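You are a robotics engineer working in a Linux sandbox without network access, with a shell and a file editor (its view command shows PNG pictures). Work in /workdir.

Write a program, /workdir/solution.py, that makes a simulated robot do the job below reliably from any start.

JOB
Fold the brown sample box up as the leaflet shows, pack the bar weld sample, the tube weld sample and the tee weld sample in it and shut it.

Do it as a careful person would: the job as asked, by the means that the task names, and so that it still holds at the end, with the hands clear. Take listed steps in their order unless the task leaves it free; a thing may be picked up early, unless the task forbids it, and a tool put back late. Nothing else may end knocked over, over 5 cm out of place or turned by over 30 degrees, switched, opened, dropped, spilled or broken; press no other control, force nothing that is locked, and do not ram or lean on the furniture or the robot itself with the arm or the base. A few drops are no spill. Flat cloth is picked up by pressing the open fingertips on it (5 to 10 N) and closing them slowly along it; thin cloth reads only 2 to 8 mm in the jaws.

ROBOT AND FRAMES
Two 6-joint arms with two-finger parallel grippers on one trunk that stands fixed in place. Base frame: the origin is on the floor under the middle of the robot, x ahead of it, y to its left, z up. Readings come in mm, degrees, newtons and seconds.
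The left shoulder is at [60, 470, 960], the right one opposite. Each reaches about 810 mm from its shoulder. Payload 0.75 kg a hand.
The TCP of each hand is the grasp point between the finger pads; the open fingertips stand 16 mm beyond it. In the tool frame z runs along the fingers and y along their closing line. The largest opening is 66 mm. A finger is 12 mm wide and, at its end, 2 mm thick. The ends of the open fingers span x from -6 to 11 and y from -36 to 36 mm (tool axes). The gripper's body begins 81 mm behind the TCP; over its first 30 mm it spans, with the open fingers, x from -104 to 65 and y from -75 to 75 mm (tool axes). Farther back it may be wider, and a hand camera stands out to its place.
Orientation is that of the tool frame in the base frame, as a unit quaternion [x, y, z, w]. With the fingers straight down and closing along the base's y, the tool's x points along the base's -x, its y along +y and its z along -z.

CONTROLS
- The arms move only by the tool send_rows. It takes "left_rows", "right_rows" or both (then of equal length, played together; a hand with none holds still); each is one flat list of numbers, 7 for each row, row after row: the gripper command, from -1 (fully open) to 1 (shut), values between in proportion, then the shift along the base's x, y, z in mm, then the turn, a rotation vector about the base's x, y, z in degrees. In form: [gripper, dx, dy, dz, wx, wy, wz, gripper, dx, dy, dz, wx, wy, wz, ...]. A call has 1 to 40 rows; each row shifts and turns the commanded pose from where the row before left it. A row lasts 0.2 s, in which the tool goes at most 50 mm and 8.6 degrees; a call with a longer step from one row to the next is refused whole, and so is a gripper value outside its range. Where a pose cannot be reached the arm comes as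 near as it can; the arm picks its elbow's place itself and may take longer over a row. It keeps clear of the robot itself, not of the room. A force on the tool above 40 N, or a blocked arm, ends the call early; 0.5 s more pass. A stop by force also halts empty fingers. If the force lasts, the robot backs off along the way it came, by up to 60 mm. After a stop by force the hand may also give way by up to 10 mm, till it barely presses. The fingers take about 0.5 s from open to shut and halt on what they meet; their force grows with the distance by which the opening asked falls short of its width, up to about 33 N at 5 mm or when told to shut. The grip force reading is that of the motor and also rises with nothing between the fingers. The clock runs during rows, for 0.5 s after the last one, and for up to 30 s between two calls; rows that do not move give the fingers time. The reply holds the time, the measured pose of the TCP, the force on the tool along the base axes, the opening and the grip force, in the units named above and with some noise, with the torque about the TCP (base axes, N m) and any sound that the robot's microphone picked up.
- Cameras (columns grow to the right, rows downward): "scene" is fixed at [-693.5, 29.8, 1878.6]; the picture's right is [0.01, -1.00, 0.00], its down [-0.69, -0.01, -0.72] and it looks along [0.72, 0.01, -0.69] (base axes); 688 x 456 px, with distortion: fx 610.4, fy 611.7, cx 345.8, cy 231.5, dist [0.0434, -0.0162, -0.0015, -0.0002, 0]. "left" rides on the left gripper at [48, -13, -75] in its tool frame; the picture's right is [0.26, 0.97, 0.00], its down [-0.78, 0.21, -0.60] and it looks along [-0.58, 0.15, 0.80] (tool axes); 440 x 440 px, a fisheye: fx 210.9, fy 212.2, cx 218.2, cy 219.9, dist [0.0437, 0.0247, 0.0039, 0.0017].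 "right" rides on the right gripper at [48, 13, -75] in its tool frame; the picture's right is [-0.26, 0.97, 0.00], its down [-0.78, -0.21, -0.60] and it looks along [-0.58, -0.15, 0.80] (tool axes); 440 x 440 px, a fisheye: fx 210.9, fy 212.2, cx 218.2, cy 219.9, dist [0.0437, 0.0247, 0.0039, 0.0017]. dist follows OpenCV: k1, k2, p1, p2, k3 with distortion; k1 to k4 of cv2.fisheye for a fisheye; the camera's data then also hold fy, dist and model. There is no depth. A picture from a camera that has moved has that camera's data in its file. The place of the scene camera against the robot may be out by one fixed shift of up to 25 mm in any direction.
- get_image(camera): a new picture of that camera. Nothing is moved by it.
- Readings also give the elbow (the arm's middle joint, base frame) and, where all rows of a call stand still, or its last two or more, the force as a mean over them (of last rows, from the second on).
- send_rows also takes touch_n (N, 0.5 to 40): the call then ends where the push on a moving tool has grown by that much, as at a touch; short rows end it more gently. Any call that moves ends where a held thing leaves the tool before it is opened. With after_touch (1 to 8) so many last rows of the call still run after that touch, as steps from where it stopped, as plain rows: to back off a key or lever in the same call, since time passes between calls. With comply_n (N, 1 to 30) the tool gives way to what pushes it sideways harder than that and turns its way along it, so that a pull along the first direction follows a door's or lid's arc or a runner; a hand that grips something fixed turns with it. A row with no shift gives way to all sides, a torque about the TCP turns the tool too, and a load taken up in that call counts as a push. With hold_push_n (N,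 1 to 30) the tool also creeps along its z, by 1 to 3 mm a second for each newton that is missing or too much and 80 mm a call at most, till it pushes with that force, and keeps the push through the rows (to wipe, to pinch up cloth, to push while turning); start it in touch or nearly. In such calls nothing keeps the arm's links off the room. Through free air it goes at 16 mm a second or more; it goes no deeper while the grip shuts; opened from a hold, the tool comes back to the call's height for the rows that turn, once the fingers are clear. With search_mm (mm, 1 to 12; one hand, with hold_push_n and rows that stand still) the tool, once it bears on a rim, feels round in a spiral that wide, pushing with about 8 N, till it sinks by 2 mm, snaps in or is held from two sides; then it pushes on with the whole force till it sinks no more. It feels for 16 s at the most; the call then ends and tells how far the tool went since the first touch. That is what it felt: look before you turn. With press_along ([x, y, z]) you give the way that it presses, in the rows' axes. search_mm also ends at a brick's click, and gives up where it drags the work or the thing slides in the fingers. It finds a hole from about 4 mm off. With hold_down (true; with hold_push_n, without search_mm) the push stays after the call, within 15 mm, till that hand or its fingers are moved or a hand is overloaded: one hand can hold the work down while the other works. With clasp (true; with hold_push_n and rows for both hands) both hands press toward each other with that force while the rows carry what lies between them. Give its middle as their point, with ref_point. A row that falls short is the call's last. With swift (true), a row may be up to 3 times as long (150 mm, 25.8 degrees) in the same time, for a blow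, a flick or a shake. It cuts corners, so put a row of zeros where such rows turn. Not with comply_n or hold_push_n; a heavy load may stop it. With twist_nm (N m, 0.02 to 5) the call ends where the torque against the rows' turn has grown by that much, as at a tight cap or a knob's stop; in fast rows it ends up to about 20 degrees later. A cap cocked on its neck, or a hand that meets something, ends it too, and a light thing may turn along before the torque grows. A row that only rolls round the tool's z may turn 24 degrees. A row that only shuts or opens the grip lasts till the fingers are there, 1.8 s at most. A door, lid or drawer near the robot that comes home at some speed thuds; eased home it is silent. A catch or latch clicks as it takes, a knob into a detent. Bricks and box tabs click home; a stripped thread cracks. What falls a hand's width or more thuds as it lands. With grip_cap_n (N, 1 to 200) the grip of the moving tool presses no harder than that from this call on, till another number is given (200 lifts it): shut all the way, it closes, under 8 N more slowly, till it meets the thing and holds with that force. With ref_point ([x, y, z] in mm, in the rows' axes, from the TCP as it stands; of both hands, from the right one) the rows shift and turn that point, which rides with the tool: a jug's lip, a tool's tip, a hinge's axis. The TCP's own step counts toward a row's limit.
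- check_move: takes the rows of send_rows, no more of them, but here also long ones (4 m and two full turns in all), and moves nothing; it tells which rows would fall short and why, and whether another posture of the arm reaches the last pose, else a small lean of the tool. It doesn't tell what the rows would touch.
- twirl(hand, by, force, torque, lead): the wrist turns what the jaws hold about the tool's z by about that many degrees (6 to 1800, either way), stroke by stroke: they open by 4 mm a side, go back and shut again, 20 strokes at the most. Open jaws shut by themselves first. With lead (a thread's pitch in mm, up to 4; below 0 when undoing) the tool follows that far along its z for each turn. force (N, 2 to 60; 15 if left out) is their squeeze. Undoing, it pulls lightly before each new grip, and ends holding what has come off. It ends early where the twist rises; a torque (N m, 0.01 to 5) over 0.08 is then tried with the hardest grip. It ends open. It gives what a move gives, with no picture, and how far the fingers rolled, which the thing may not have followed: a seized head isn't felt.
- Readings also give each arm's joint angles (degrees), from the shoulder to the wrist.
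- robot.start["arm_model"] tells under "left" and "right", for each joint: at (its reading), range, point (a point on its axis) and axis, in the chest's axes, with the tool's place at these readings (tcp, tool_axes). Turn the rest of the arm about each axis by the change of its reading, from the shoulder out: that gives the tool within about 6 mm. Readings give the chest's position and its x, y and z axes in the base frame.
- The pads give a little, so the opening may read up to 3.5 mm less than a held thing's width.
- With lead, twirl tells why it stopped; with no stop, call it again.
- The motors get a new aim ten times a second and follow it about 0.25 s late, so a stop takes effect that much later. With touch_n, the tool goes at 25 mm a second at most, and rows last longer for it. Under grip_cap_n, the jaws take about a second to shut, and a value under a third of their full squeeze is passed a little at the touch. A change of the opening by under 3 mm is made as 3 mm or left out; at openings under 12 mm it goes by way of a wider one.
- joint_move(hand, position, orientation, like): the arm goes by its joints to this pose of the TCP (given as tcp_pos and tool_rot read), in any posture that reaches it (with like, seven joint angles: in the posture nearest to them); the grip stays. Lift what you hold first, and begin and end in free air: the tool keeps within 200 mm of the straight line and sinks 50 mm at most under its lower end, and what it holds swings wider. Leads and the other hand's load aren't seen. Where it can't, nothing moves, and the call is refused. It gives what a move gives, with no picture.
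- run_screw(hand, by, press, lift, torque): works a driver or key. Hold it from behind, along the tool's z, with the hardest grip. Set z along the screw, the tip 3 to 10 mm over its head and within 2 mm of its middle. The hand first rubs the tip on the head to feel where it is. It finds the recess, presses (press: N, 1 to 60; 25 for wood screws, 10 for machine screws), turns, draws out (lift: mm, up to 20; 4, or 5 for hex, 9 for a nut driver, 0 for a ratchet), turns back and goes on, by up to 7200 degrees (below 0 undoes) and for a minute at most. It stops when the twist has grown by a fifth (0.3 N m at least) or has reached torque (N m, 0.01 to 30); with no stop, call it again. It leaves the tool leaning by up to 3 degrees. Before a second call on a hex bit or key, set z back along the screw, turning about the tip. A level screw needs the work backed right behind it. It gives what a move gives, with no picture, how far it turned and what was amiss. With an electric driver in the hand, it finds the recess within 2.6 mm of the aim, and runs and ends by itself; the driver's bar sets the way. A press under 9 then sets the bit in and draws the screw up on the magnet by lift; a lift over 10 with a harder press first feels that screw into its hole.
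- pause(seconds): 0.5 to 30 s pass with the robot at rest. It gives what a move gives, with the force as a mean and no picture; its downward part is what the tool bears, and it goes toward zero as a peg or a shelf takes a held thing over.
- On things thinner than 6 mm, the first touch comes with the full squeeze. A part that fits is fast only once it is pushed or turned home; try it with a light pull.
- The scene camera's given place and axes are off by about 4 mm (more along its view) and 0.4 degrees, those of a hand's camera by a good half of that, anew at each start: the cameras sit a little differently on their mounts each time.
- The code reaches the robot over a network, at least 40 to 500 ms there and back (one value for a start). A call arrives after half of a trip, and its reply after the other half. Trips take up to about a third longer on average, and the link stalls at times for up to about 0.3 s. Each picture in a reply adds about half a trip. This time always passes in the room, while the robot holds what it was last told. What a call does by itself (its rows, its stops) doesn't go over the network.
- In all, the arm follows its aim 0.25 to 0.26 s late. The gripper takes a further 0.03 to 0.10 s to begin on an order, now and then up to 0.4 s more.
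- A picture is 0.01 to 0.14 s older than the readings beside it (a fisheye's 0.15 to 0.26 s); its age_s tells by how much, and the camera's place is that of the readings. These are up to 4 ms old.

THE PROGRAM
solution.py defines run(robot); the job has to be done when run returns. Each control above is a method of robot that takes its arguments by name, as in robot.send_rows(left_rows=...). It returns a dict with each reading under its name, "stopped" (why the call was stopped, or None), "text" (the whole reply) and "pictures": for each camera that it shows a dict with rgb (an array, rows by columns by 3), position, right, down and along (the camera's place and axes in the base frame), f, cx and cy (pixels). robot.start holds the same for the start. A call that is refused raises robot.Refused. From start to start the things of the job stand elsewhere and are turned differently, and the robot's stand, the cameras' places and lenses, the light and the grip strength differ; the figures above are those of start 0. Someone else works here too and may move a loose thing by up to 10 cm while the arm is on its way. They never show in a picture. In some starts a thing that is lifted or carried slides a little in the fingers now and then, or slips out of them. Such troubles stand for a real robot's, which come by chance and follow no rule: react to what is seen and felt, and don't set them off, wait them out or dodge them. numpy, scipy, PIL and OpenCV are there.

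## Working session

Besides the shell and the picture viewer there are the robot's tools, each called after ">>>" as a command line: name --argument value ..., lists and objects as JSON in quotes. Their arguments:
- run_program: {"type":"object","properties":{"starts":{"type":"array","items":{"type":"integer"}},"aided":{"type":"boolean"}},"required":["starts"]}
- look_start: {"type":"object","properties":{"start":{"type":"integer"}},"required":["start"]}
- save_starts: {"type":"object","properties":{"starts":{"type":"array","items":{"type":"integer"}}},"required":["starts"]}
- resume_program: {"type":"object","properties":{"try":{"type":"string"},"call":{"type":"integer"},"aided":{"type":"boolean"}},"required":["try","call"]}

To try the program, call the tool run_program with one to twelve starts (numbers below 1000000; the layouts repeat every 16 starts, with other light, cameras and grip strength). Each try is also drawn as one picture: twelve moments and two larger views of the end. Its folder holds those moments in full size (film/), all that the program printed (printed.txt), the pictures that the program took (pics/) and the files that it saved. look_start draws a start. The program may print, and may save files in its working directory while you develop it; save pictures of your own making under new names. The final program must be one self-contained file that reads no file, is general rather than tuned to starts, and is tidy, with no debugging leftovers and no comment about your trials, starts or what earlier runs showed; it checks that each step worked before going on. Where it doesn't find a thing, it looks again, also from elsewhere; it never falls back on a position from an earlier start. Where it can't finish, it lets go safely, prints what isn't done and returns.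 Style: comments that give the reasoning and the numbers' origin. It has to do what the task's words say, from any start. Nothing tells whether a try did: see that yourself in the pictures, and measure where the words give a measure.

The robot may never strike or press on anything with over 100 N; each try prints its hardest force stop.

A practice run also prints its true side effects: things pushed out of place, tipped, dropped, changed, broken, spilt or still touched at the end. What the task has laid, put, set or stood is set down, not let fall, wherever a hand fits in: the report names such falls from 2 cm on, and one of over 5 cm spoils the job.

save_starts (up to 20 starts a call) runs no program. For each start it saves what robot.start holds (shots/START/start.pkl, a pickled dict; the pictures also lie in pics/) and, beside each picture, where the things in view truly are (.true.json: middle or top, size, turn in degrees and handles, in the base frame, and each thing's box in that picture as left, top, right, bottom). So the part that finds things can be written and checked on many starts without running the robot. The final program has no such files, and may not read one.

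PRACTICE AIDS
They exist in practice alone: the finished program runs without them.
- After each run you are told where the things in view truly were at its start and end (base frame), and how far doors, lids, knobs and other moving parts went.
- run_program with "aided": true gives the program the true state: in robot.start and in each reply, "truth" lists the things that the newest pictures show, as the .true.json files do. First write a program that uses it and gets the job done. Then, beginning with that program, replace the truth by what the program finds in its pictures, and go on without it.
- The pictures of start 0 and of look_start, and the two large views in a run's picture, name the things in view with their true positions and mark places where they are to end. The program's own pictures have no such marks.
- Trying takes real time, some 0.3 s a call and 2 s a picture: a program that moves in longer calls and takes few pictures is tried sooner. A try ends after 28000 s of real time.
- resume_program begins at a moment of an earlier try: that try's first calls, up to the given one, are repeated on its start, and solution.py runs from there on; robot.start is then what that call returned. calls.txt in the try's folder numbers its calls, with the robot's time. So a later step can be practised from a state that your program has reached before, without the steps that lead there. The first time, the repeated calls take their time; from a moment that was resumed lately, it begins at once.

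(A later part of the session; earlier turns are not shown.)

```bash
cd /workdir; cat src/5_bench.py
```

```text
# --------------------------------------------------------------- the bench

MAP_LOW, MAP_HIGH, MAP_CELL = vec(60, -720), vec(960, 900), 5
PLATFORM_EDGE, PLATFORM_TOP = 190, 833  # the robot's own, as check_move reports them
STAND_HEIGHT = 270                      # of the leaflet on its stand
SAMPLE_HEIGHT = 22                      # the tallest sample lies 20 high

# A sample lying flat: its middle, the heading of its long axis, and its size.
Sample = namedtuple("Sample", "centre heading length width")


def bench_grid(cell, height, margin=0, low=MAP_LOW, high=MAP_HIGH):
    x, y = (np.arange(a - margin, b + margin, cell) for a, b in zip(low, high))
    return np.stack(np.broadcast_arrays(x[:, None], y, height), -1).astype(np.float32)


def signed_distance(mask):
    """Distance in mm from a set of map cells, negative inside it."""
    if mask.all() or not mask.any():
        return np.full(mask.shape, -999 if mask.all() else 999, np.float32)
    outside, inside = (cv2.distanceTransform(m.astype(np.uint8), cv2.DIST_L2, 5) for m in (~mask, mask))
    return (outside - inside) * MAP_CELL


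def opened(mask, size):
    kernel = cv2.getStructuringElement(cv2.MORPH_ELLIPSE, (size, size))
    return cv2.morphologyEx(mask.astype(np.uint8), cv2.MORPH_OPEN, kernel) > 0


def convex_hull(mask):
    hull = np.zeros(mask.shape, np.uint8)
    if mask.any():
        cv2.fillConvexPoly(hull, cv2.convexHull(cv2.findNonZero(mask.astype(np.uint8))), 1)
    return hull > 0


def prism_distance(beside, above):
    return np.hypot(np.maximum(beside, 0), np.maximum(above, 0)) + np.minimum(np.maximum(beside, above), 0)


def bright_blobs(view, grid, allowed):
    """Samples on a patch of a level plane: what is neither card nor bench, and bright."""
    cell = grid[1, 0, 0] - grid[0, 0, 0]
    spots = view.project(grid)
    grey, clear = pick_up(view.grey, spots), view.unhindered(grid)
    plain = (abs(pick_up(view.kind, spots)) < 0.5) & (grey > 0.55 * view.bench_grey)
    plain = cv2.morphologyEx((plain & clear & allowed).astype(np.uint8), cv2.MORPH_CLOSE, np.ones((3, 3)))
    labels, count = ndimage.label(opened(plain, 5))
    cut_off = set(labels[ndimage.maximum_filter(~clear, 5)])
    blobs = []
    for label, window in enumerate(ndimage.find_objects(labels), 1):
        mine = labels[window] == label
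        if (label not in cut_off and 800 < mine.sum() * cell ** 2 < 9000
                and np.percentile(grey[window][mine], 70) > 1.1 * view.bench_grey):
            points = grid[window][mine][:, :2].astype(float)
            spread, axes = np.linalg.eigh(np.cov(points.T))
            width, length = np.sqrt(12 * spread)  # as of an evenly filled rectangle
            if length < 150:
                blobs.append(Sample(points.mean(0), atan2(axes[1, 1], axes[0, 1]), length, width))
    return blobs


class Bench:
    """Maps of the bench top: its extent, what stands on it, and the loose samples."""

    def __init__(self, tracker, views):
        self.tracker = tracker
        grid = bench_grid(MAP_CELL, tracker.height())
        blue, bright = np.zeros((2, *grid.shape[:2]))
        for view in map(tracker.corrected, views):
            spots, clear = view.project(grid), view.unhindered(grid)
            kind = pick_up(view.kind, spots)
            blue += clear & (kind < -0.5)
            bright += clear & (kind > -0.5) & (pick_up(view.grey, spots) > view.bench_grey)
        crossings = tracker.shape().crossings(vec(0, 0, 1e6), grid.reshape(-1, 3))
        blank = np.isfinite(crossings.min(1)).reshape(blue.shape)
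        free = opened(blue > 0, 3) | ndimage.maximum_filter(blank, 5) & (grid[..., 0] > PLATFORM_EDGE)
        # The bench is convex: it is the hull of the blue that hangs together with the blank.
        labels = ndimage.label(opened(free, 7))[0]
        top = convex_hull(labels == np.bincount(labels[blank & (labels > 0)], minlength=1).argmax())
        # A thing that stands there hides its footing from every view; samples are too small to count.
        labels, count = ndimage.label(opened(top & ~free & (bright > 0), 3))
        standing = np.zeros_like(top)
        for label in range(1, count + 1):
            if opened(labels == label, 15).any():
                standing |= convex_hull(opened(labels == label, 5))
        self.inside, self.standing = -signed_distance(top), signed_distance(standing)
        self.set_samples([])
        for view in views:
            self.spot_samples(view)

    def cells(self, points):
        index = ((points[..., :2] - MAP_LOW) / MAP_CELL + 0.5).astype(np.int32)
        rows, columns = self.inside.shape
        return index[..., 0].clip(0, rows - 1), index[..., 1].clip(0, columns - 1)

    def support(self, points):
        """How far points are inside the bench's edge."""
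        return self.inside[self.cells(points)]

    def set_samples(self, samples):
        self.samples = samples
        mask = np.zeros(self.inside.shape, np.uint8)
        for sample in samples:
            corners = cv2.boxPoints(((0, 0), (sample.length, sample.width), sample.heading))
            cells = (corners + sample.centre - MAP_LOW)[:, ::-1] / MAP_CELL
            cv2.fillConvexPoly(mask, np.round(cells).astype(np.int32), 1)
        self.loose = signed_distance(mask > 0)

    def spot_samples(self, view):
        """Replace what is known of the samples by what a view shows of its part of the bench."""
        height = self.tracker.height() + SAMPLE_HEIGHT / 2
        middle = view.eye + view.tool[:, 2] * (height - view.eye[2]) / view.tool[2, 2]
        grid = bench_grid(2.5, height, 0, np.maximum(middle[:2] - 400, MAP_LOW), np.minimum(middle[:2] + 400, MAP_HIGH))
        allowed = (self.support(grid) > 5) & (self.standing[self.cells(grid)] > 10) & (grid[..., 0] > PLATFORM_EDGE)
        seen = [blob for blob in bright_blobs(view, grid, allowed)
                if blob.length > 50 and self.standing[self.cells(blob.centre)] > 25 and not self.in_tray(blob.centre)]
        kept = []
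        for sample in self.samples:
            point = np.r_[sample.centre, height][None, None]
            gone = view.unhindered(point).all() and pick_up(view.kind, view.project(point)).max() < -0.5
            if not gone and all(norm(blob.centre - sample.centre) > 25 for blob in seen):
                kept.append(sample)
        self.set_samples(kept + seen)
        return seen

    def in_tray(self, point):
        x, y, yaw = self.tracker.place()
        return (abs((point - (x, y)) @ turn(Z, yaw)[:2, :2]) < PANEL["floor"].outline[0] + 5).all()

    def room(self, centres, radii):
        """Least clearance of each set of balls, less margins for what the maps may be out by."""
        cells, up = self.cells(centres), centres[..., 2] - self.tracker.height()
        stand = prism_distance(self.standing[cells], up - STAND_HEIGHT) - 20
        samples = prism_distance(self.loose[cells], up - SAMPLE_HEIGHT) - 6
        # Card that lies flat passes under the platform.
        platform = prism_distance(centres[..., 0] - PLATFORM_EDGE, centres[..., 2] - PLATFORM_TOP) - 15
        platform = np.where(up + radii < 10, 999, platform)
        return (np.minimum(np.minimum(stand, samples), platform) - radii).min(-1)


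# Balls that enclose a hand, from the fingertips: three to a finger (these move
# with the opening), the rail's ends, motor, camera, camera mount and wrist.
HAND_BALLS = np.array([(0, 3, -10), (0, -3, -10), (0, 8, -41), (0, -8, -41), (0, 10, -71), (0, -10, -71),
                       (0, 48, -111), (0, -48, -111), (0, 0, -141), (38, 0, -106), (-74, 0, -136), (0, 0, -216)], float)
HAND_RADII = vec(9, 9, 18, 18, 27, 27, 27, 27, 45, 27, 36, 45)
FINGER_SIGN = vec(1, -1, 1, -1, 1, -1, 0, 0, 0, 0, 0, 0)


def hand_balls(tip, tool, gap):
    balls = HAND_BALLS + np.outer(FINGER_SIGN, Y) * gap / 2
    return tip[..., None, :] + balls @ np.swapaxes(tool, -1, -2)


def cloud_room(centres, radii, cloud):
    """Least clearance of each set of balls from a cloud of points."""
    return (norm(centres[..., None, :] - cloud).min(-1) - radii).min(-1)
```

```bash
cd /workdir; wc -l ops.py mo.py; cat ops.py
```

```text
  260 ops.py
  111 mo.py
  371 total
from mo import *
def drag(b,h,src,dst):
    R=frame(-Z,np.cross(Z,src-SH[h.h])); h.fly(src+Z*20,R,66); h.play([(src+Z*3,R),(src,R,None,-Z*8)],10,tag=None)
    h.play([(dst,R,None,-Z*8+unit(dst-src)*3)],15,tag='drag'); p,_=h.pose(); h.play([(A(*p[:2],src[2]+2),R),(A(*p[:2],src[2]+40),R)],tag=None)
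def grasp(b,h,P,n,L,t0,top=57,hold=6,face=True,first=50):
    """P on the crease (table level), n outward; returns True when the panel is held by its faces"""
    ax=np.cross(n,Z); R0=frame(-Z,n); sg=h.turn([(P,rv(ax,l)@R0) for l in (-3,25,top)]); R0=R0*[sg,sg,1]
    S,N=(15,18) if t0<6 else (12,15)
    def at(d,l,g,cmd,F=0,up=0): R=rv(ax,l)@R0; return P-n*d+R[:,1]*sg*g/2+Z*(3+up+2*max(0,sin(l))),R,cmd,-Z*F
    def roll(l0,l1,F=N,tag='roll',g1=None):
        g=h.gap+2; g1=g if g1 is None else g1; m=int(np.ceil(abs(l1-l0)/5.5))
        return h.play([at(2,l0+(l1-l0)*t,g+(g1-g)*t,floor,F) for t in np.arange(1,m+1)/m],tag=tag and f'{tag} {l1}')
    g=L*cos(t0)+4; W=min(66,g+10); l=-3.2
    h.fly(*at(7,l,W,W,0,4)[:3],height=740+30+L*sin(t0)); h.fix(); h.play([at(7,l,W,W,N)],n=3,tag='land')
    h.play([at(4,l,g,0,N)],n=4,tag='close',grip_cap_n=S)
    l1=28 if t0<6 else first if t0<40 else 25
    ok=roll(l,l1); l=l1
    if ok and face and t0>22:
        if h.gap>6: roll(l,0,N*.7,'back',3); l=0
        if h.gap<12:
            h.play([(None,None,0,h.F)],tag=None,grip_cap_n=22); roll(l,top,8); b.wait(hold); print('held',b.angles()); roll(top,0,3,'back'); return True
    if ok and not face and t0>6: b.wait(hold); print('held',b.angles())
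    if ok and l>15: roll(l,15,6,'back'); l=15
    g=h.gap; W=min(66,L+10); h.play([at(4,l,(g+W)/2,(g+W)/2,0,3),at(7,l,W,W,0,8),at(7,l,W,W,0,14),at(7,-3,W,W,0,75)],tag='open',grip_cap_n=200)
    return False
def fold(b,h,name,P,n,L,**kw):
    for k in range(6):
        B,R=b.box(); t0=b.T[name]['now']
        if grasp(b,h,B(*P,0),R@n,L,t0,**kw): return
        b.pic(h.h)
    raise RuntimeError('fold failed')
def carry(b,h,x,y,yaw):
    B,R=b.box(); p,Rt=h.pose(); o=B(0,0,0); d=yaw-b.T['box']['yaw']; m=int(max(abs(d)/6,np.hypot(x-o[0],y-o[1])/25,1))+1
    h.play([(o+(A(x,y,740)-o)*t+rz(d*t)@(p-o)+Z*2*(t<1),rz(d*t)@Rt) for t in np.arange(1,m+1)/m],tag='carry')
def leave(b,h,g=14,up=60):
    p,R=h.aimed(); h.play([(p+Z*3,R),(p+Z*3,R,g),(p+Z*3,R,g),(p+Z*up,R,g)],tag='leave',grip_cap_n=200)
def hold(b,h,p,z,y,N=18):
    R=frame(z,y); sg=h.turn([(p,R)]); R=R*[sg,sg,1]; h.fly(p+Z*8,R,0); h.fix(2); h.play([(p,R,0,-Z*N)],n=3,tag='hold')
def ear(b,h,sx,sy,side,top=148,hold=4,r=36,depth=22):
    B,Rb=b.box(); up=Rb@A(sx*cos(side),0,sin(side)); d=Rb@Y*sy; H=B(sx*91.5,sy*78.3,1.5)+up*(47-depth); ax=up*sx*sy
    R0=frame(-up,np.cross(up,d)); at=lambda a,R0:(H+rv(ax,a)@d*r,rv(ax,a)@R0)
    sg=h.turn([at(a,R0) for a in (0,50,100,top)]); R0=R0*[sg,sg,1]; p,R=at(0,R0)
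    h.fly(p+up*35,R,26); h.play([(p,R)],15,tag=None); h.play([(p,R,0)],n=3,tag='grip',grip_cap_n=25)
    h.play([at(a,R0) for a in np.linspace(0,top,20)[1:]],astep=9,tag='ear'); b.wait(hold); print('held',b.angles())
    h.play([at(a,R0) for a in np.linspace(top,95,8)[1:]],astep=9,tag=None); leave(b,h,14,45)
def park(b,h):
    sg=1 if h.h=='left' else -1; h.fly(A(360,sg*440,1000),DOWN,66)
class Cut:
    """vertical plane across a hinge: u inward from P, z above the table, lean>0 puts the body inward"""
    def __init__(s,h,P,n,keys):
        s.P,s.n,s.ax,s.R0,s.sg=P,n,np.cross(n,Z),frame(-Z,n),1
        s.sg=h.turn([s.at(u,z,l)[:2] for u,z,l in keys])
    def at(s,u,z,l,g=0,ref=0,cmd=None,F=(0,0)):
        """ref +1: the inner tip is at (u,z); -1: the outer tip"""
        R=rv(s.ax,l)@s.R0
        return s.P-s.n*u+Z*z+R[:,1]*ref*g/2,R*[s.sg,s.sg,1],(g if cmd is None else cmd),-s.n*F[0]+Z*F[1]
def finish(b,h,P,n,L,t0,top=150,k=.01,link=0,hold=6,depth=13,N=10):
    rho=L-depth; e=lambda t:A(-cos(t),sin(t)); m=lambda t:A(-sin(t),-cos(t))
    pt=lambda t:A(0,1.5)+link*e(t/2)+rho*e(t)
    force=lambda t:-m(t)*k*min(max(t-t0,0),(16.8 if link else 8.4)+.34*t)*1000/rho-e(t)*N
    c=Cut(h,P,n,[(*pt(t0),t0-90),(*pt(110),20),(*pt(135),42)])
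    h.fly(*c.at(*(pt(t0)+e(t0)*30),t0-90,26)[:3]); h.play([c.at(*pt(t0),t0-90,26)],15,tag=None); h.fix()
    h.play([c.at(*pt(t0),t0-90,0)],n=3,tag='grip',grip_cap_n=25)
    h.play([c.at(*pt(t),t-90,0,F=force(t)) for t in np.linspace(t0,132,11)],tag='roll')
    fr=[]
    for s in np.linspace(0,1,7)[1:]:
        t=132+(top-132)*s; fr.append(c.at(*(pt(t)+1.5*m(t)),42-6*s,3+13*s,-1,F=force(t)+e(t)*N*s*.5))
    h.play(fr,tag='push',grip_cap_n=200); b.wait(hold); print('held',b.angles())
    h.play([c.at(*(pt(t)+2*m(t)),min(36,t-90),16,-1,F=force(t)*.3+e(t)*N*.3) for t in np.linspace(top,95,7)[1:]]+[c.at(*(pt(92)+e(92)*40+2*m(92)),2,16,-1)],tag='back')
def take(b,h,sx,y=0,depth=25):
    B,R=b.box(); t=b.T['right side' if sx>0 else 'left side']['now']; e=A(-cos(t),sin(t)); pt=A(0,1.5)+(48.5-depth)*e
    c=Cut(h,B(sx*91.5,y,0),R@X*sx,[(*pt,t-90)])
    h.fly(*c.at(*(pt+e*40),t-90,26)[:3]); h.play([c.at(*pt,t-90,26)],15,tag=None); h.play([c.at(*pt,t-90,0)],n=3,tag=None,grip_cap_n=25)
def release(b,h,g=14):
    p,R=h.aimed(); h.play([(p,R,g),(p,R,g),(p,R,g),(p-R[:,2]*45,R,g)],tag='leave',grip_cap_n=200)
NM={1:'right',-1:'left'}
def ear(b,h,sx,sy,top=148,hold=4,r=36,depth=22):
    side=b.T[NM[sx]+' side']['now']; a0=b.T[NM[sx]+(' back' if sy>0 else ' front')+' ear']['now']
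    B,Rb=b.box(); up=Rb@A(sx*cos(side),0,sin(side)); d=Rb@Y*sy; H=B(sx*91.5,sy*78.3,1.5)+up*(47-depth); ax=up*sx*sy
    R0=frame(-up,np.cross(up,d)); at=lambda a,R0:(H+rv(ax,a)@d*r,rv(ax,a)@R0)
    sg=h.turn([at(a,R0) for a in (a0,50,100,top)]); R0=R0*[sg,sg,1]; p,R=at(a0,R0)
    h.fly(p+up*35,R,26); h.play([(p,R)],15,tag=None); h.fix(1.5); h.play([(p,R,0)],n=3,tag='grip',grip_cap_n=25)
    h.play([at(a,R0) for a in np.linspace(a0,top,21)[1:]],astep=9,tag='ear'); b.wait(hold); print('held',b.angles())
    h.play([at(a,R0) for a in np.linspace(top,90,8)[1:]],astep=9,tag=None); release(b,h)
def fold2(b,h,ang,P,n,L,**kw):
    for k in range(6):
        B,R=b.box()
        if grasp(b,h,B(*P,0),R@n,L,ang(),**kw): return
        b.pic(h.h)
    raise RuntimeError('fold failed')
def pinch(b,h,P,n,span,t0,top=48,hold=4,face=True,S2=18,d=7,floor=0):
    """span: how far the panel's edge lies outside the hinge; True when it ends held by its faces"""
    c=Cut(h,P,n,[(4,3,-3),(2,4,25),(2,5,top)]); S,N=(14,18) if t0<6 else (12,15)
    at=lambda u,l,g,cmd,F=0,up=0:c.at(u,3+up+2*max(0,sin(l)),l,g,1,cmd,(0,-F))
    def roll(l0,l1,F=N,tag='roll',g1=None):
        g=h.gap+2; g1=g if g1 is None else g1; m=int(np.ceil(abs(l1-l0)/5.5))
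        return h.play([at(2,l0+(l1-l0)*t,g+(g1-g)*t,floor,F) for t in np.arange(1,m+1)/m],tag=tag and f'{tag} {l1}')
    W=min(66,span+14); l=-3.2; d=min(d,(W-span)/2)
    h.fly(*at(d,l,W,W,0,4)[:3],height=740+95); h.fix(); h.play([at(d,l,W,W,N)],n=3,tag=None)
    h.play([at(4,l,span+4,floor,N)],n=4,tag='close',grip_cap_n=S)
    ok=roll(l,26); l=26
    if ok and (h.gap>.6*span or t0>15):
        ok=top==l or roll(l,top); l=top
        if ok and face and t0>18:
            h.play([(None,None,0,h.F)],tag=None,grip_cap_n=S2)
            if h.gap>10: roll(l,0,N*.7,'back',3); l=0
            if h.gap<12:
                if l<top: roll(l,top,8)
                b.wait(hold); print('held',b.angles()); roll(top,0,3,'back'); release(b,h); return True
        elif ok:
            if not face and t0>18 and not floor: h.play([(None,None,0,h.F)],n=3,tag='squeeze',grip_cap_n=S2)
            b.wait(hold); print('held',b.angles())
    if ok and l>12: roll(l,12,4,None); l=12
    g=h.gap+2; h.play([at(2,l,g,floor,0,2)],n=1,tag=None); h.play([at(3,l,g+10,g+10,0,6),at(4,l,W,W,0,8),at(6,l,W,W,0,12),at(6,-3,W,W,0,85)],tag='open',grip_cap_n=200)
    return False
def chain(fw,wt,iw,rho,off=1.5):
    e=lambda t:A(-cos(t),sin(t)); a=fw+wt+iw
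    return A(0,1.5)+48.1*e(fw)+6.9*e(fw+wt)+rho*e(a)+off*A(-sin(a),-cos(a)),a
def rollover(b,h):
    B,R=b.box(); s0=[b.T[k]['now'] for k in ('front wall','wall top','inner wall')]
    c=Cut(h,B(0,-81.5,0),-R@Y,[(0,90,30),(35,55,15),(8,15,0)])
    K=np.array([(*s0,47,30,66,0),(66,11,s0[2]+11,38,28,66,1),(77,25,s0[2]+17,37,20,66,1),(84,42,s0[2]+22,38,10,54,1),(88,57,86,39,3,36,1),(90,72,92,38,0,20,1),(90,80,98,36,0,9,1)])
    def at(k):
        fw,wt,iw,rho,l,g,f=k; p,a=chain(fw,wt,iw,rho); F=f*11*(8.4+.34*wt)/rho*A(sin(a)*(a<180),cos(a)); return c.at(*p,l,g,1,F=F)
    p,Rt,g,_=at(K[0]); h.fly(p+Z*25-R@Y*8,Rt,66); h.play([at(K[0])],tag=None); h.fix()
    for k0,k1 in zip(K,K[1:]): h.play([at(k0+(k1-k0)*t) for t in np.arange(1,6)/5],tag=f'roll {k1[:3]}')
    p,Rt=h.aimed(); h.play([(p,Rt,0)],n=4,tag='squeeze',grip_cap_n=25); h.play([(p-Z*3,Rt,0,-Z*15)],n=4,tag='down'); b.pic(h.h); b.wait(2); h.play([(p,Rt,0)],n=2,tag='up')
    h.play([(p,Rt,16)],n=3,tag='loose',grip_cap_n=200)
def rollover(b,h):
    B,R=b.box(); s0=[b.T[k]['now'] for k in ('front wall','wall top','inner wall')]
    c=Cut(h,B(0,-81.5,0),-R@Y,[(0,90,30),(35,55,15),(8,15,0)]); i=s0[2]
    K=np.array([(*s0,30,66,0),(s0[0]+8,6,i+12,30,66,1),(74,14,i+19,25,66,1),(85,27,i+24,15,62,1),(92,45,90,8,48,1),(94,60,92,3,33,1),(94,72,96,0,21,1),(92,80,100,0,10,1)])
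    def at(k):
        fw,wt,iw,l,g,f=k; p,a=chain(fw,wt,iw,35); s=115+l
        if a<s: p=chain(fw,wt,iw,46.5)[0]-11.5*A(-cos(s),sin(s))
        F=f*11*(8.4+.34*wt)/35*A(min(.4,sin(a))*(a<200),-1 if a<215 else cos(a)); return c.at(*p,l,g,1,F=F)
    p,Rt,g,_=at(K[0]); h.fly(p+Z*25,Rt,66); h.play([(p+Z*4,Rt)],tag=None); h.fix()
    for k0,k1 in zip(K,K[1:]): h.play([at(k0+(k1-k0)*t) for t in np.arange(1,6)/5],tag=f'roll {k1[:3]}')
    p,Rt=h.aimed(); h.play([(p,Rt,0)],n=4,tag='squeeze',grip_cap_n=25); h.play([(p-Z*3,Rt,0,-Z*15)],n=4,tag='down'); b.pic(h.h); b.wait(2); h.play([(p,Rt,0)],n=2,tag='up')
    h.play([(p,Rt,16)],n=3,tag='loose',grip_cap_n=200)
def roll2(b,h,x=0):
    B,R=b.box(); t=b.T['front wall']['now']; u0=-55*cos(t)-9
    c=Cut(h,B(x,-81.5,0),-R@Y,[(u0,40,0),(20,60,-35),(8,15,0)]); at=lambda u,z,l,g,F=(0,0),cmd=None:c.at(u,z,l,g,-1,cmd,F)
    h.fly(*at(u0,100,0,66)[:3]); h.play([at(u0,37,0,66)],tag=None); h.fix()
    h.play([at(-18,44,0,66,(4,0)),at(-1.5,46,0,66,(8,0))],6,tag='push')
    h.play([at(-1.5,46,-35,66,(8,0))],astep=5,tag='lean'); h.play([at(-1.5,46,-35,41,(8,0))],n=4,tag='over')
    h.play([at(-1.5,46-6*s,-35*(1-s),41-6*s,(8,-5*s)) for s in np.linspace(0,1,9)[1:]],tag='press')
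    h.play([at(-1.5,40-14*s,0,35-13*s,(6,-5)) for s in np.linspace(0,1,6)[1:]],tag='down')
    h.play([at(-1.5,26-8*s,0,22-10*s,(3,-3)) for s in np.linspace(0,1,6)[1:]],tag='in')
    h.play([at(-1.5,18,0,10,cmd=0)],n=5,tag='squeeze'); b.pic(h.h)
    h.play([at(-1.5,14,0,10,(0,-20),cmd=0)],n=5,tag='push'); b.pic(h.h); b.wait(3); print('held',b.angles())
def roll2(b,h,x=0):
    B,R=b.box(); t=b.T['front wall']['now']; u0=-55*cos(t)-9; U=-5
    c=Cut(h,B(x,-81.5,0),-R@Y,[(u0,40,0),(20,60,-35),(8,15,0)]); at=lambda u,z,l,g,F=(0,0),cmd=None:c.at(u,z,l,g,-1,cmd,F)
    h.fly(*at(u0,100,0,66)[:3]); h.play([at(u0,34,0,66)],tag=None); h.fix()
    h.play([at(-18,40,0,66,(2,0)),at(U,42,0,66,(4,0))],6,tag='push')
    h.play([at(U,42,-38,66,(5,-2))],astep=5,tag='lean'); h.fix(1.5,'fix'); h.play([at(U,42,-38,44,(5,-2))],n=4,tag='over')
    h.play([at(U,42-6*s,-38*(1-s),44-8*s,(4,-2-3*s)) for s in np.linspace(0,1,9)[1:]],tag='press')
    h.play([at(U,36-10*s,0,36-12*s,(3,-5)) for s in np.linspace(0,1,6)[1:]],tag='down')
    h.play([at(U+2*s,26-8*s,0,24-12*s,(0,-3)) for s in np.linspace(0,1,6)[1:]],tag='in')
    h.play([at(-1.5,18,0,10,cmd=0)],n=5,tag='squeeze'); b.pic(h.h)
    h.play([at(-1.5,14,0,10,(0,-15),cmd=0)],n=5,tag='push'); b.pic(h.h); b.wait(3); print('held',b.angles())
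def roll2(b,h,x=0):
    B,R=b.box(); t=b.T['front wall']['now']; u0=-55*cos(t)-9; U=-6
    c=Cut(h,B(x,-81.5,0),-R@Y,[(u0,40,0),(20,60,-35),(8,15,0)]); at=lambda u,z,l,g,F=(0,0),cmd=None:c.at(u,z,l,g,-1,cmd,F)
    h.fly(*at(u0,100,0,66)[:3]); h.play([at(u0,34,0,66)],tag=None); h.fix()
    h.play([at(-18,40,0,66,(2,0)),at(U,42,0,66,(3,0))],6,tag='push')
    h.play([at(U,42,-38,66,(4,-2))],astep=5,tag=None); h.fix(1.5); h.play([at(U,42,-38,46,(4,-2))],n=4,tag='over')
    h.play([at(U,42-6*s,-38*(1-s),46-6*s,(3,-2-3*s)) for s in np.linspace(0,1,9)[1:]],tag='press')
    h.play([at(U,36-9*s,0,40-4*s,(0,-5-5*s)) for s in np.linspace(0,1,6)[1:]],tag='down')
    h.play([at(U+2*s,27-7*s,0,36-11*s,(0,-10)) for s in np.linspace(0,1,6)[1:]],tag='in')
    h.play([at(U+2+2*s,20-5*s,0,25-9*s,(0,-10)) for s in np.linspace(0,1,6)[1:]],tag='in2')
    h.play([at(-1.5,15,0,10,(0,-5),cmd=0)],n=5,tag='squeeze'); return c
def roll3(b,h,x=0):
    B,R=b.box(); f0,w0,i0=[b.T[k]['now'] for k in ('front wall','wall top','inner wall')]
    c=Cut(h,B(x,-81.5,0),-R@Y,[(0,85,0),(-5,50,-28),(8,15,0)])
    wall=lambda fw,r,off=1.5:A(0,1.5)+r*A(-cos(fw),sin(fw))+off*A(-sin(fw),-cos(fw))
    def one(fw,wt,iw,rho,l,F,g=66): return c.at(*chain(fw,wt,iw,rho)[0],l,g,1,F=F)
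    def two(fw,wt,iw,rho,r,F,off=2.5):
        a=chain(fw,wt,iw,rho)[0]; d=a-wall(fw,r,off); return c.at(*a,-deg(np.arctan2(d[1],d[0])),np.linalg.norm(d),1,F=F)
    def lin(f,k0,k1,n,F0,F1): return [f(*(A(*k0)+(A(*k1)-A(*k0))*t),A(*F0)+(A(*F1)-A(*F0))*t) for t in np.arange(1,n+1)/n]
    p,Rt,g,_=one(f0,w0,i0,44,10,(0,0)); p=p-R@Y*6
    h.fly(p+Z*25,Rt,66); h.play([(p,Rt)],tag=None); h.fix()
    h.play(lin(one,(f0,w0,i0,44,10),(60,6,106,40,-20),9,(0,0),(0,-3)),tag='flat')
    h.play([two(60,6,106,40,38,(0,-3))],n=4,tag='touch')
    h.play(lin(two,(60,6,106,40,38),(75,8,112,40,38),5,(0,-3),(2,-4)),tag='75')
    h.play(lin(two,(75,8,112,40,38),(90,12,118,40,33),5,(2,-4),(2,-4)),tag='90')
    h.play(lin(two,(90,12,118,40,33),(90,28,122,39,21),5,(2,-4),(1,-6)),tag='down')
    h.play(lin(two,(90,28,122,39,21),(90,48,122,38,16),5,(1,-6),(0,-5)),tag='in')
    h.play([c.at(3,17,0,0)],n=5,tag='squeeze',grip_cap_n=25); return c
def lean_to(h,a,p,az=0):
    """tool leaning by a toward its shoulder, camera below"""
    r=rz(az)@unit((p-SH[h.h])*[1,1,0]); return frame(r*sin(a)-Z*cos(a),np.cross(Z,r))
def roll6(b,h,r,xr=-50,xl=45,l=-65):
    B,R=b.box(); t=b.T['front wall']['now']
    hold(b,h,B(20,15,3),R@A(0,-.45,-1),R@Y,18); B,R=b.box()
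    u0=-27/np.tan(rad(t))-10
    c=Cut(r,B(xr,-81.5,0),-R@Y,[(u0,50,l),(10,40,l)]); at=lambda u,z,g,F=(0,0),cmd=None:c.at(u,z,l,g,-1,cmd,F)
    print(deg(r.ik(*at(0,27,28)[:2])))
    r.fly(*at(u0-25,30,66)[:3],height=860); r.play([at(u0,26,66)],tag=None); r.fix()
    r.play([at(-12,29,66,(2,0)),at(-4,29,66,(3,0))],5,still=2,tag='push')
    r.play([at(-3,28,29,(3,-2))],n=6,tag='over'); r.play([at(-3,28,29,(2,-14))],n=3,still=2,tag='press')
    p,Rt=h.aimed(); h.play([(p+Z*3,Rt)],n=2,tag='unload'); 
    k=Cut(h,B(xl,-81.5,0),-R@Y,[(45,70,25),(8,14,30)])
    def tip(wt,iw,F,rho=38): p,a=chain(90,wt,iw,rho,3); return k.at(*p,25+5*(a-200)/70,0,F=F*A(sin(a),cos(a)))
    h.play([k.at(75,70,25)],tag=None); h.play([k.at(38,58,25)],tag=None); h.fix()
    h.play([tip(8,110,0),tip(12,118,3),tip(18,122,4)],5,tag='down')
    h.play([tip(30,123,5),tip(42,123,7)],4,tag='in'); h.play([tip(60,120,8)],3,still=3,tag='in2'); b.pic(h.h)
    for F in (20,26): r.play([at(-3,26,29,(3,-F))],n=3,still=4,tag=f'F{F}')
    b.pic(h.h); b.pic('scene')
def finish(b,h,P,n,L,t0,top=150,hold=5,depth=14,N=9):
    rho=L-depth; e=lambda t:A(-cos(t),sin(t)); m=lambda t:A(-sin(t),-cos(t)); pt=lambda t:A(0,1.5)+rho*e(t)
    c=Cut(h,P,n,[(*pt(t0),t0-90),(*pt(110),20),(*pt(135),42)])
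    h.fly(*c.at(*(pt(t0)+e(t0)*30),t0-90,30)[:3]); h.play([c.at(*pt(t0),t0-90,30)],15,tag=None); h.fix()
    h.play([c.at(*pt(t0),t0-90,0)],n=3,tag=None,grip_cap_n=200); F=lambda t:(0,-N*np.clip((t-70)/40,0,1))
    h.play([c.at(*pt(t),t-90,0,F=F(t)) for t in np.linspace(t0,132,11)],tag='roll')
    h.play([c.at(*(pt(t)+1.5*m(t)),42-6*s,3+13*s,-1,F=F(t)) for s in np.linspace(0,1,7)[1:] for t in [132+(top-132)*s]],tag='push'); b.wait(hold); print('held',b.angles())
    h.play([c.at(*(pt(t)+2*m(t)),min(36,t-90),16,-1) for t in np.linspace(top,90,7)[1:]]+[c.at(*(pt(84)+4*m(84)),0,24,-1),c.at(*(pt(84)+A(0,40)+4*m(84)),0,24,-1)],tag='back')
def tilt(b,h,sx=-1,y=25,top=92):
    B,R=b.box(); p=B(sx*91.5,y,20); H=B(0,81.5,1.5); ax=-R@X; R0=rv(ax,-42)@frame(-Z,R@X)
    at=lambda a,R0:(H+rv(ax,a)@(p-H),rv(ax,a)@R0); sg=h.turn([at(a,R0) for a in (0,45,top)]); R0=R0*[sg,sg,1]
    h.fly(p-R0[:,2]*60,R0,24); h.play([(p,R0)],15,tag=None); h.fix(); h.play([(p,R0,0)],n=3,tag='grip',grip_cap_n=200)
    for a0,a1 in ((0,30),(30,60),(60,top)): h.play([(*at(a,R0),0,-Z*3) for a in np.linspace(a0,a1,7)[1:]],tag=f'tilt {a1}')
    b.pic('scene'); b.wait(5); print('held',b.angles())
    h.play([at(a,R0) for a in np.linspace(top,0,16)[1:]],astep=7,tag='down'); h.play([(p,R0,16)],n=3,tag=None); h.play([(p-R0[:,2]*60,R0,16)],tag='leave')
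def pack(b,h,name,x,w,z):
    t=b.T[name]; p=A(*t['centre'][:2],740+z); B,R=b.box(); q=B(x,0,3+z); best=None
    for l in (0,10,-10,20,-20):
        for s1 in (0,180):
            for s2 in (0,180):
                R0=rz(t['yaw']+s1)@rv(Y,l)@DOWN; R1=R@rz(90+s2)@rv(Y,l)@DOWN; Q=[h.ik(p,R0),h.ik(q,R1),h.ik(p+Z*130,R0),h.ik(q+Z*130,R1)]
                if all(okq(a) for a in Q):
                    c=abs(l)*5+deg(abs(Q[0][5])+abs(Q[1][5]))*.3
                    if best is None or c<best[0]: best=(c,R0,R1)
    c,R0,R1=best; h.fly(p+Z*90,R0,w+25); b.pic(h.h); h.play([(p,R0)],15,tag=None); h.fix(); h.play([(p,R0,0)],n=4,tag='grip',grip_cap_n=200)
    h.fly(q+Z*6,R1,0); h.fix(); h.play([(q,R1)],n=2,still=1,tag='set'); g=h.gap+10; h.play([(q,R1,g)],n=3,tag=None); h.play([(q+Z*130,R1)],tag='up'); b.pic(h.h)
def lidpt(bw,lid,s,off):
    e=lambda t:A(-cos(t),sin(t)); a=bw+lid
    return A(0,1.5)+48.2*e(bw)+s*e(a)+off*A(-sin(a),-cos(a))
def shut(b,h,x=0):
    B,R=b.box(); t=b.T['back wall']['now']; c=Cut(h,B(x,81.5,0),R@Y,[(-140,90,-25),(0,175,10),(125,52,25)])
    def at(a,l,g=66,off=1.5,F=(0,0),s=125): return c.at(*lidpt(min(a,90),max(0,a-90),s,off),l,g,-1,F=F)
    p,Rt,g,_=at(t,-25,off=14); h.fly(p-Rt[:,2]*70,Rt,66,height=980); h.play([(p,Rt)],15,tag=None); h.fix()
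    lean=lambda a:np.interp(a,[35,90,130,160],[-25,10,35,25])
    for a0,a1 in ((t,90),(90,115),(115,135),(135,152)): h.play([at(a,lean(a)) for a in np.linspace(a0,a1,9)[1:]],tag=f'lid {a1}')
    b.pic(h.h); h.play([at(156,25,38)],n=4,tag='guide'); h.play([at(162,25,33),at(168,25,30)],3,tag='enter'); b.pic(h.h)
    h.play([at(170,12,40),at(172,0,60)],4,tag='free'); h.play([at(180,-10,66,F=(0,-8))],3,still=3,tag='press'); h.play([at(180,-10,66,F=(0,-16))],n=2,still=5,tag='press'); b.pic(h.h); b.wait(5)
    print('held',b.angles()); p,Rt=h.aimed(); h.play([(p+Z*80,Rt)],10,tag='up'); b.wait(10); b.pic('scene'); b.wait(20); b.pic(h.h)
def shut(b,h,r,x=45):
    B,R=b.box(); k=Cut(r,B(-55,-81.5,0),-R@Y,[(-30,50,-60),(25,60,-60)]); kat=lambda u,z,F=(0,0):k.at(u,z,-60,0,-1,None,F)
    r.fly(*kat(14,64)[:3]); r.fix(1.5); r.firm=True; r.play([kat(14,51,(0,-15))],n=4,tag='hold'); r.firm=False
    B,R=b.box(); t=b.T['back wall']['now']; c=Cut(h,B(x,81.5,0),R@Y,[(-140,90,-35),(0,175,0),(125,52,25)])
    def at(a,l,g=66,off=1.5,F=(0,0),s=125): return c.at(*lidpt(min(a,90),max(0,a-90),s,off+max(0,(152-s)*sin(90+l-a))),l,g,-1,F=F)
    p,Rt,g,_=at(t,-35,off=12); h.fly(p-Rt[:,2]*70,Rt,66,height=980); h.play([(p,Rt)],15,tag=None); h.fix()
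    lean=lambda a:np.interp(a,[38,75,100,135],[-35,-15,0,25])
    for a0,a1 in ((t,90),(90,115),(115,142)): h.play([at(a,lean(a)) for a in np.linspace(a0,a1,9)[1:]],tag=f'lid {a1}')
    r.play([kat(14,56),kat(-30,75)],tag='off'); park(b,r); h.play([at(152,25)],5,tag='152')
    b.pic(h.h); h.play([at(156,25,38)],n=4,tag='guide'); h.play([at(162,25,33),at(168,25,30)],3,tag='enter'); b.pic(h.h)
    h.play([at(170,12,40),at(172,0,60)],4,tag='free'); h.play([at(180,-10,66,F=(0,-8))],3,still=3,tag='press'); h.play([at(180,-10,66,F=(0,-16))],n=2,still=5,tag='press'); b.pic(h.h); b.wait(5)
    print('held',b.angles()); p,Rt=h.aimed(); h.play([(p+Z*80,Rt)],10,tag='up'); b.wait(10); b.pic('scene'); b.wait(20); b.pic(h.h)
```

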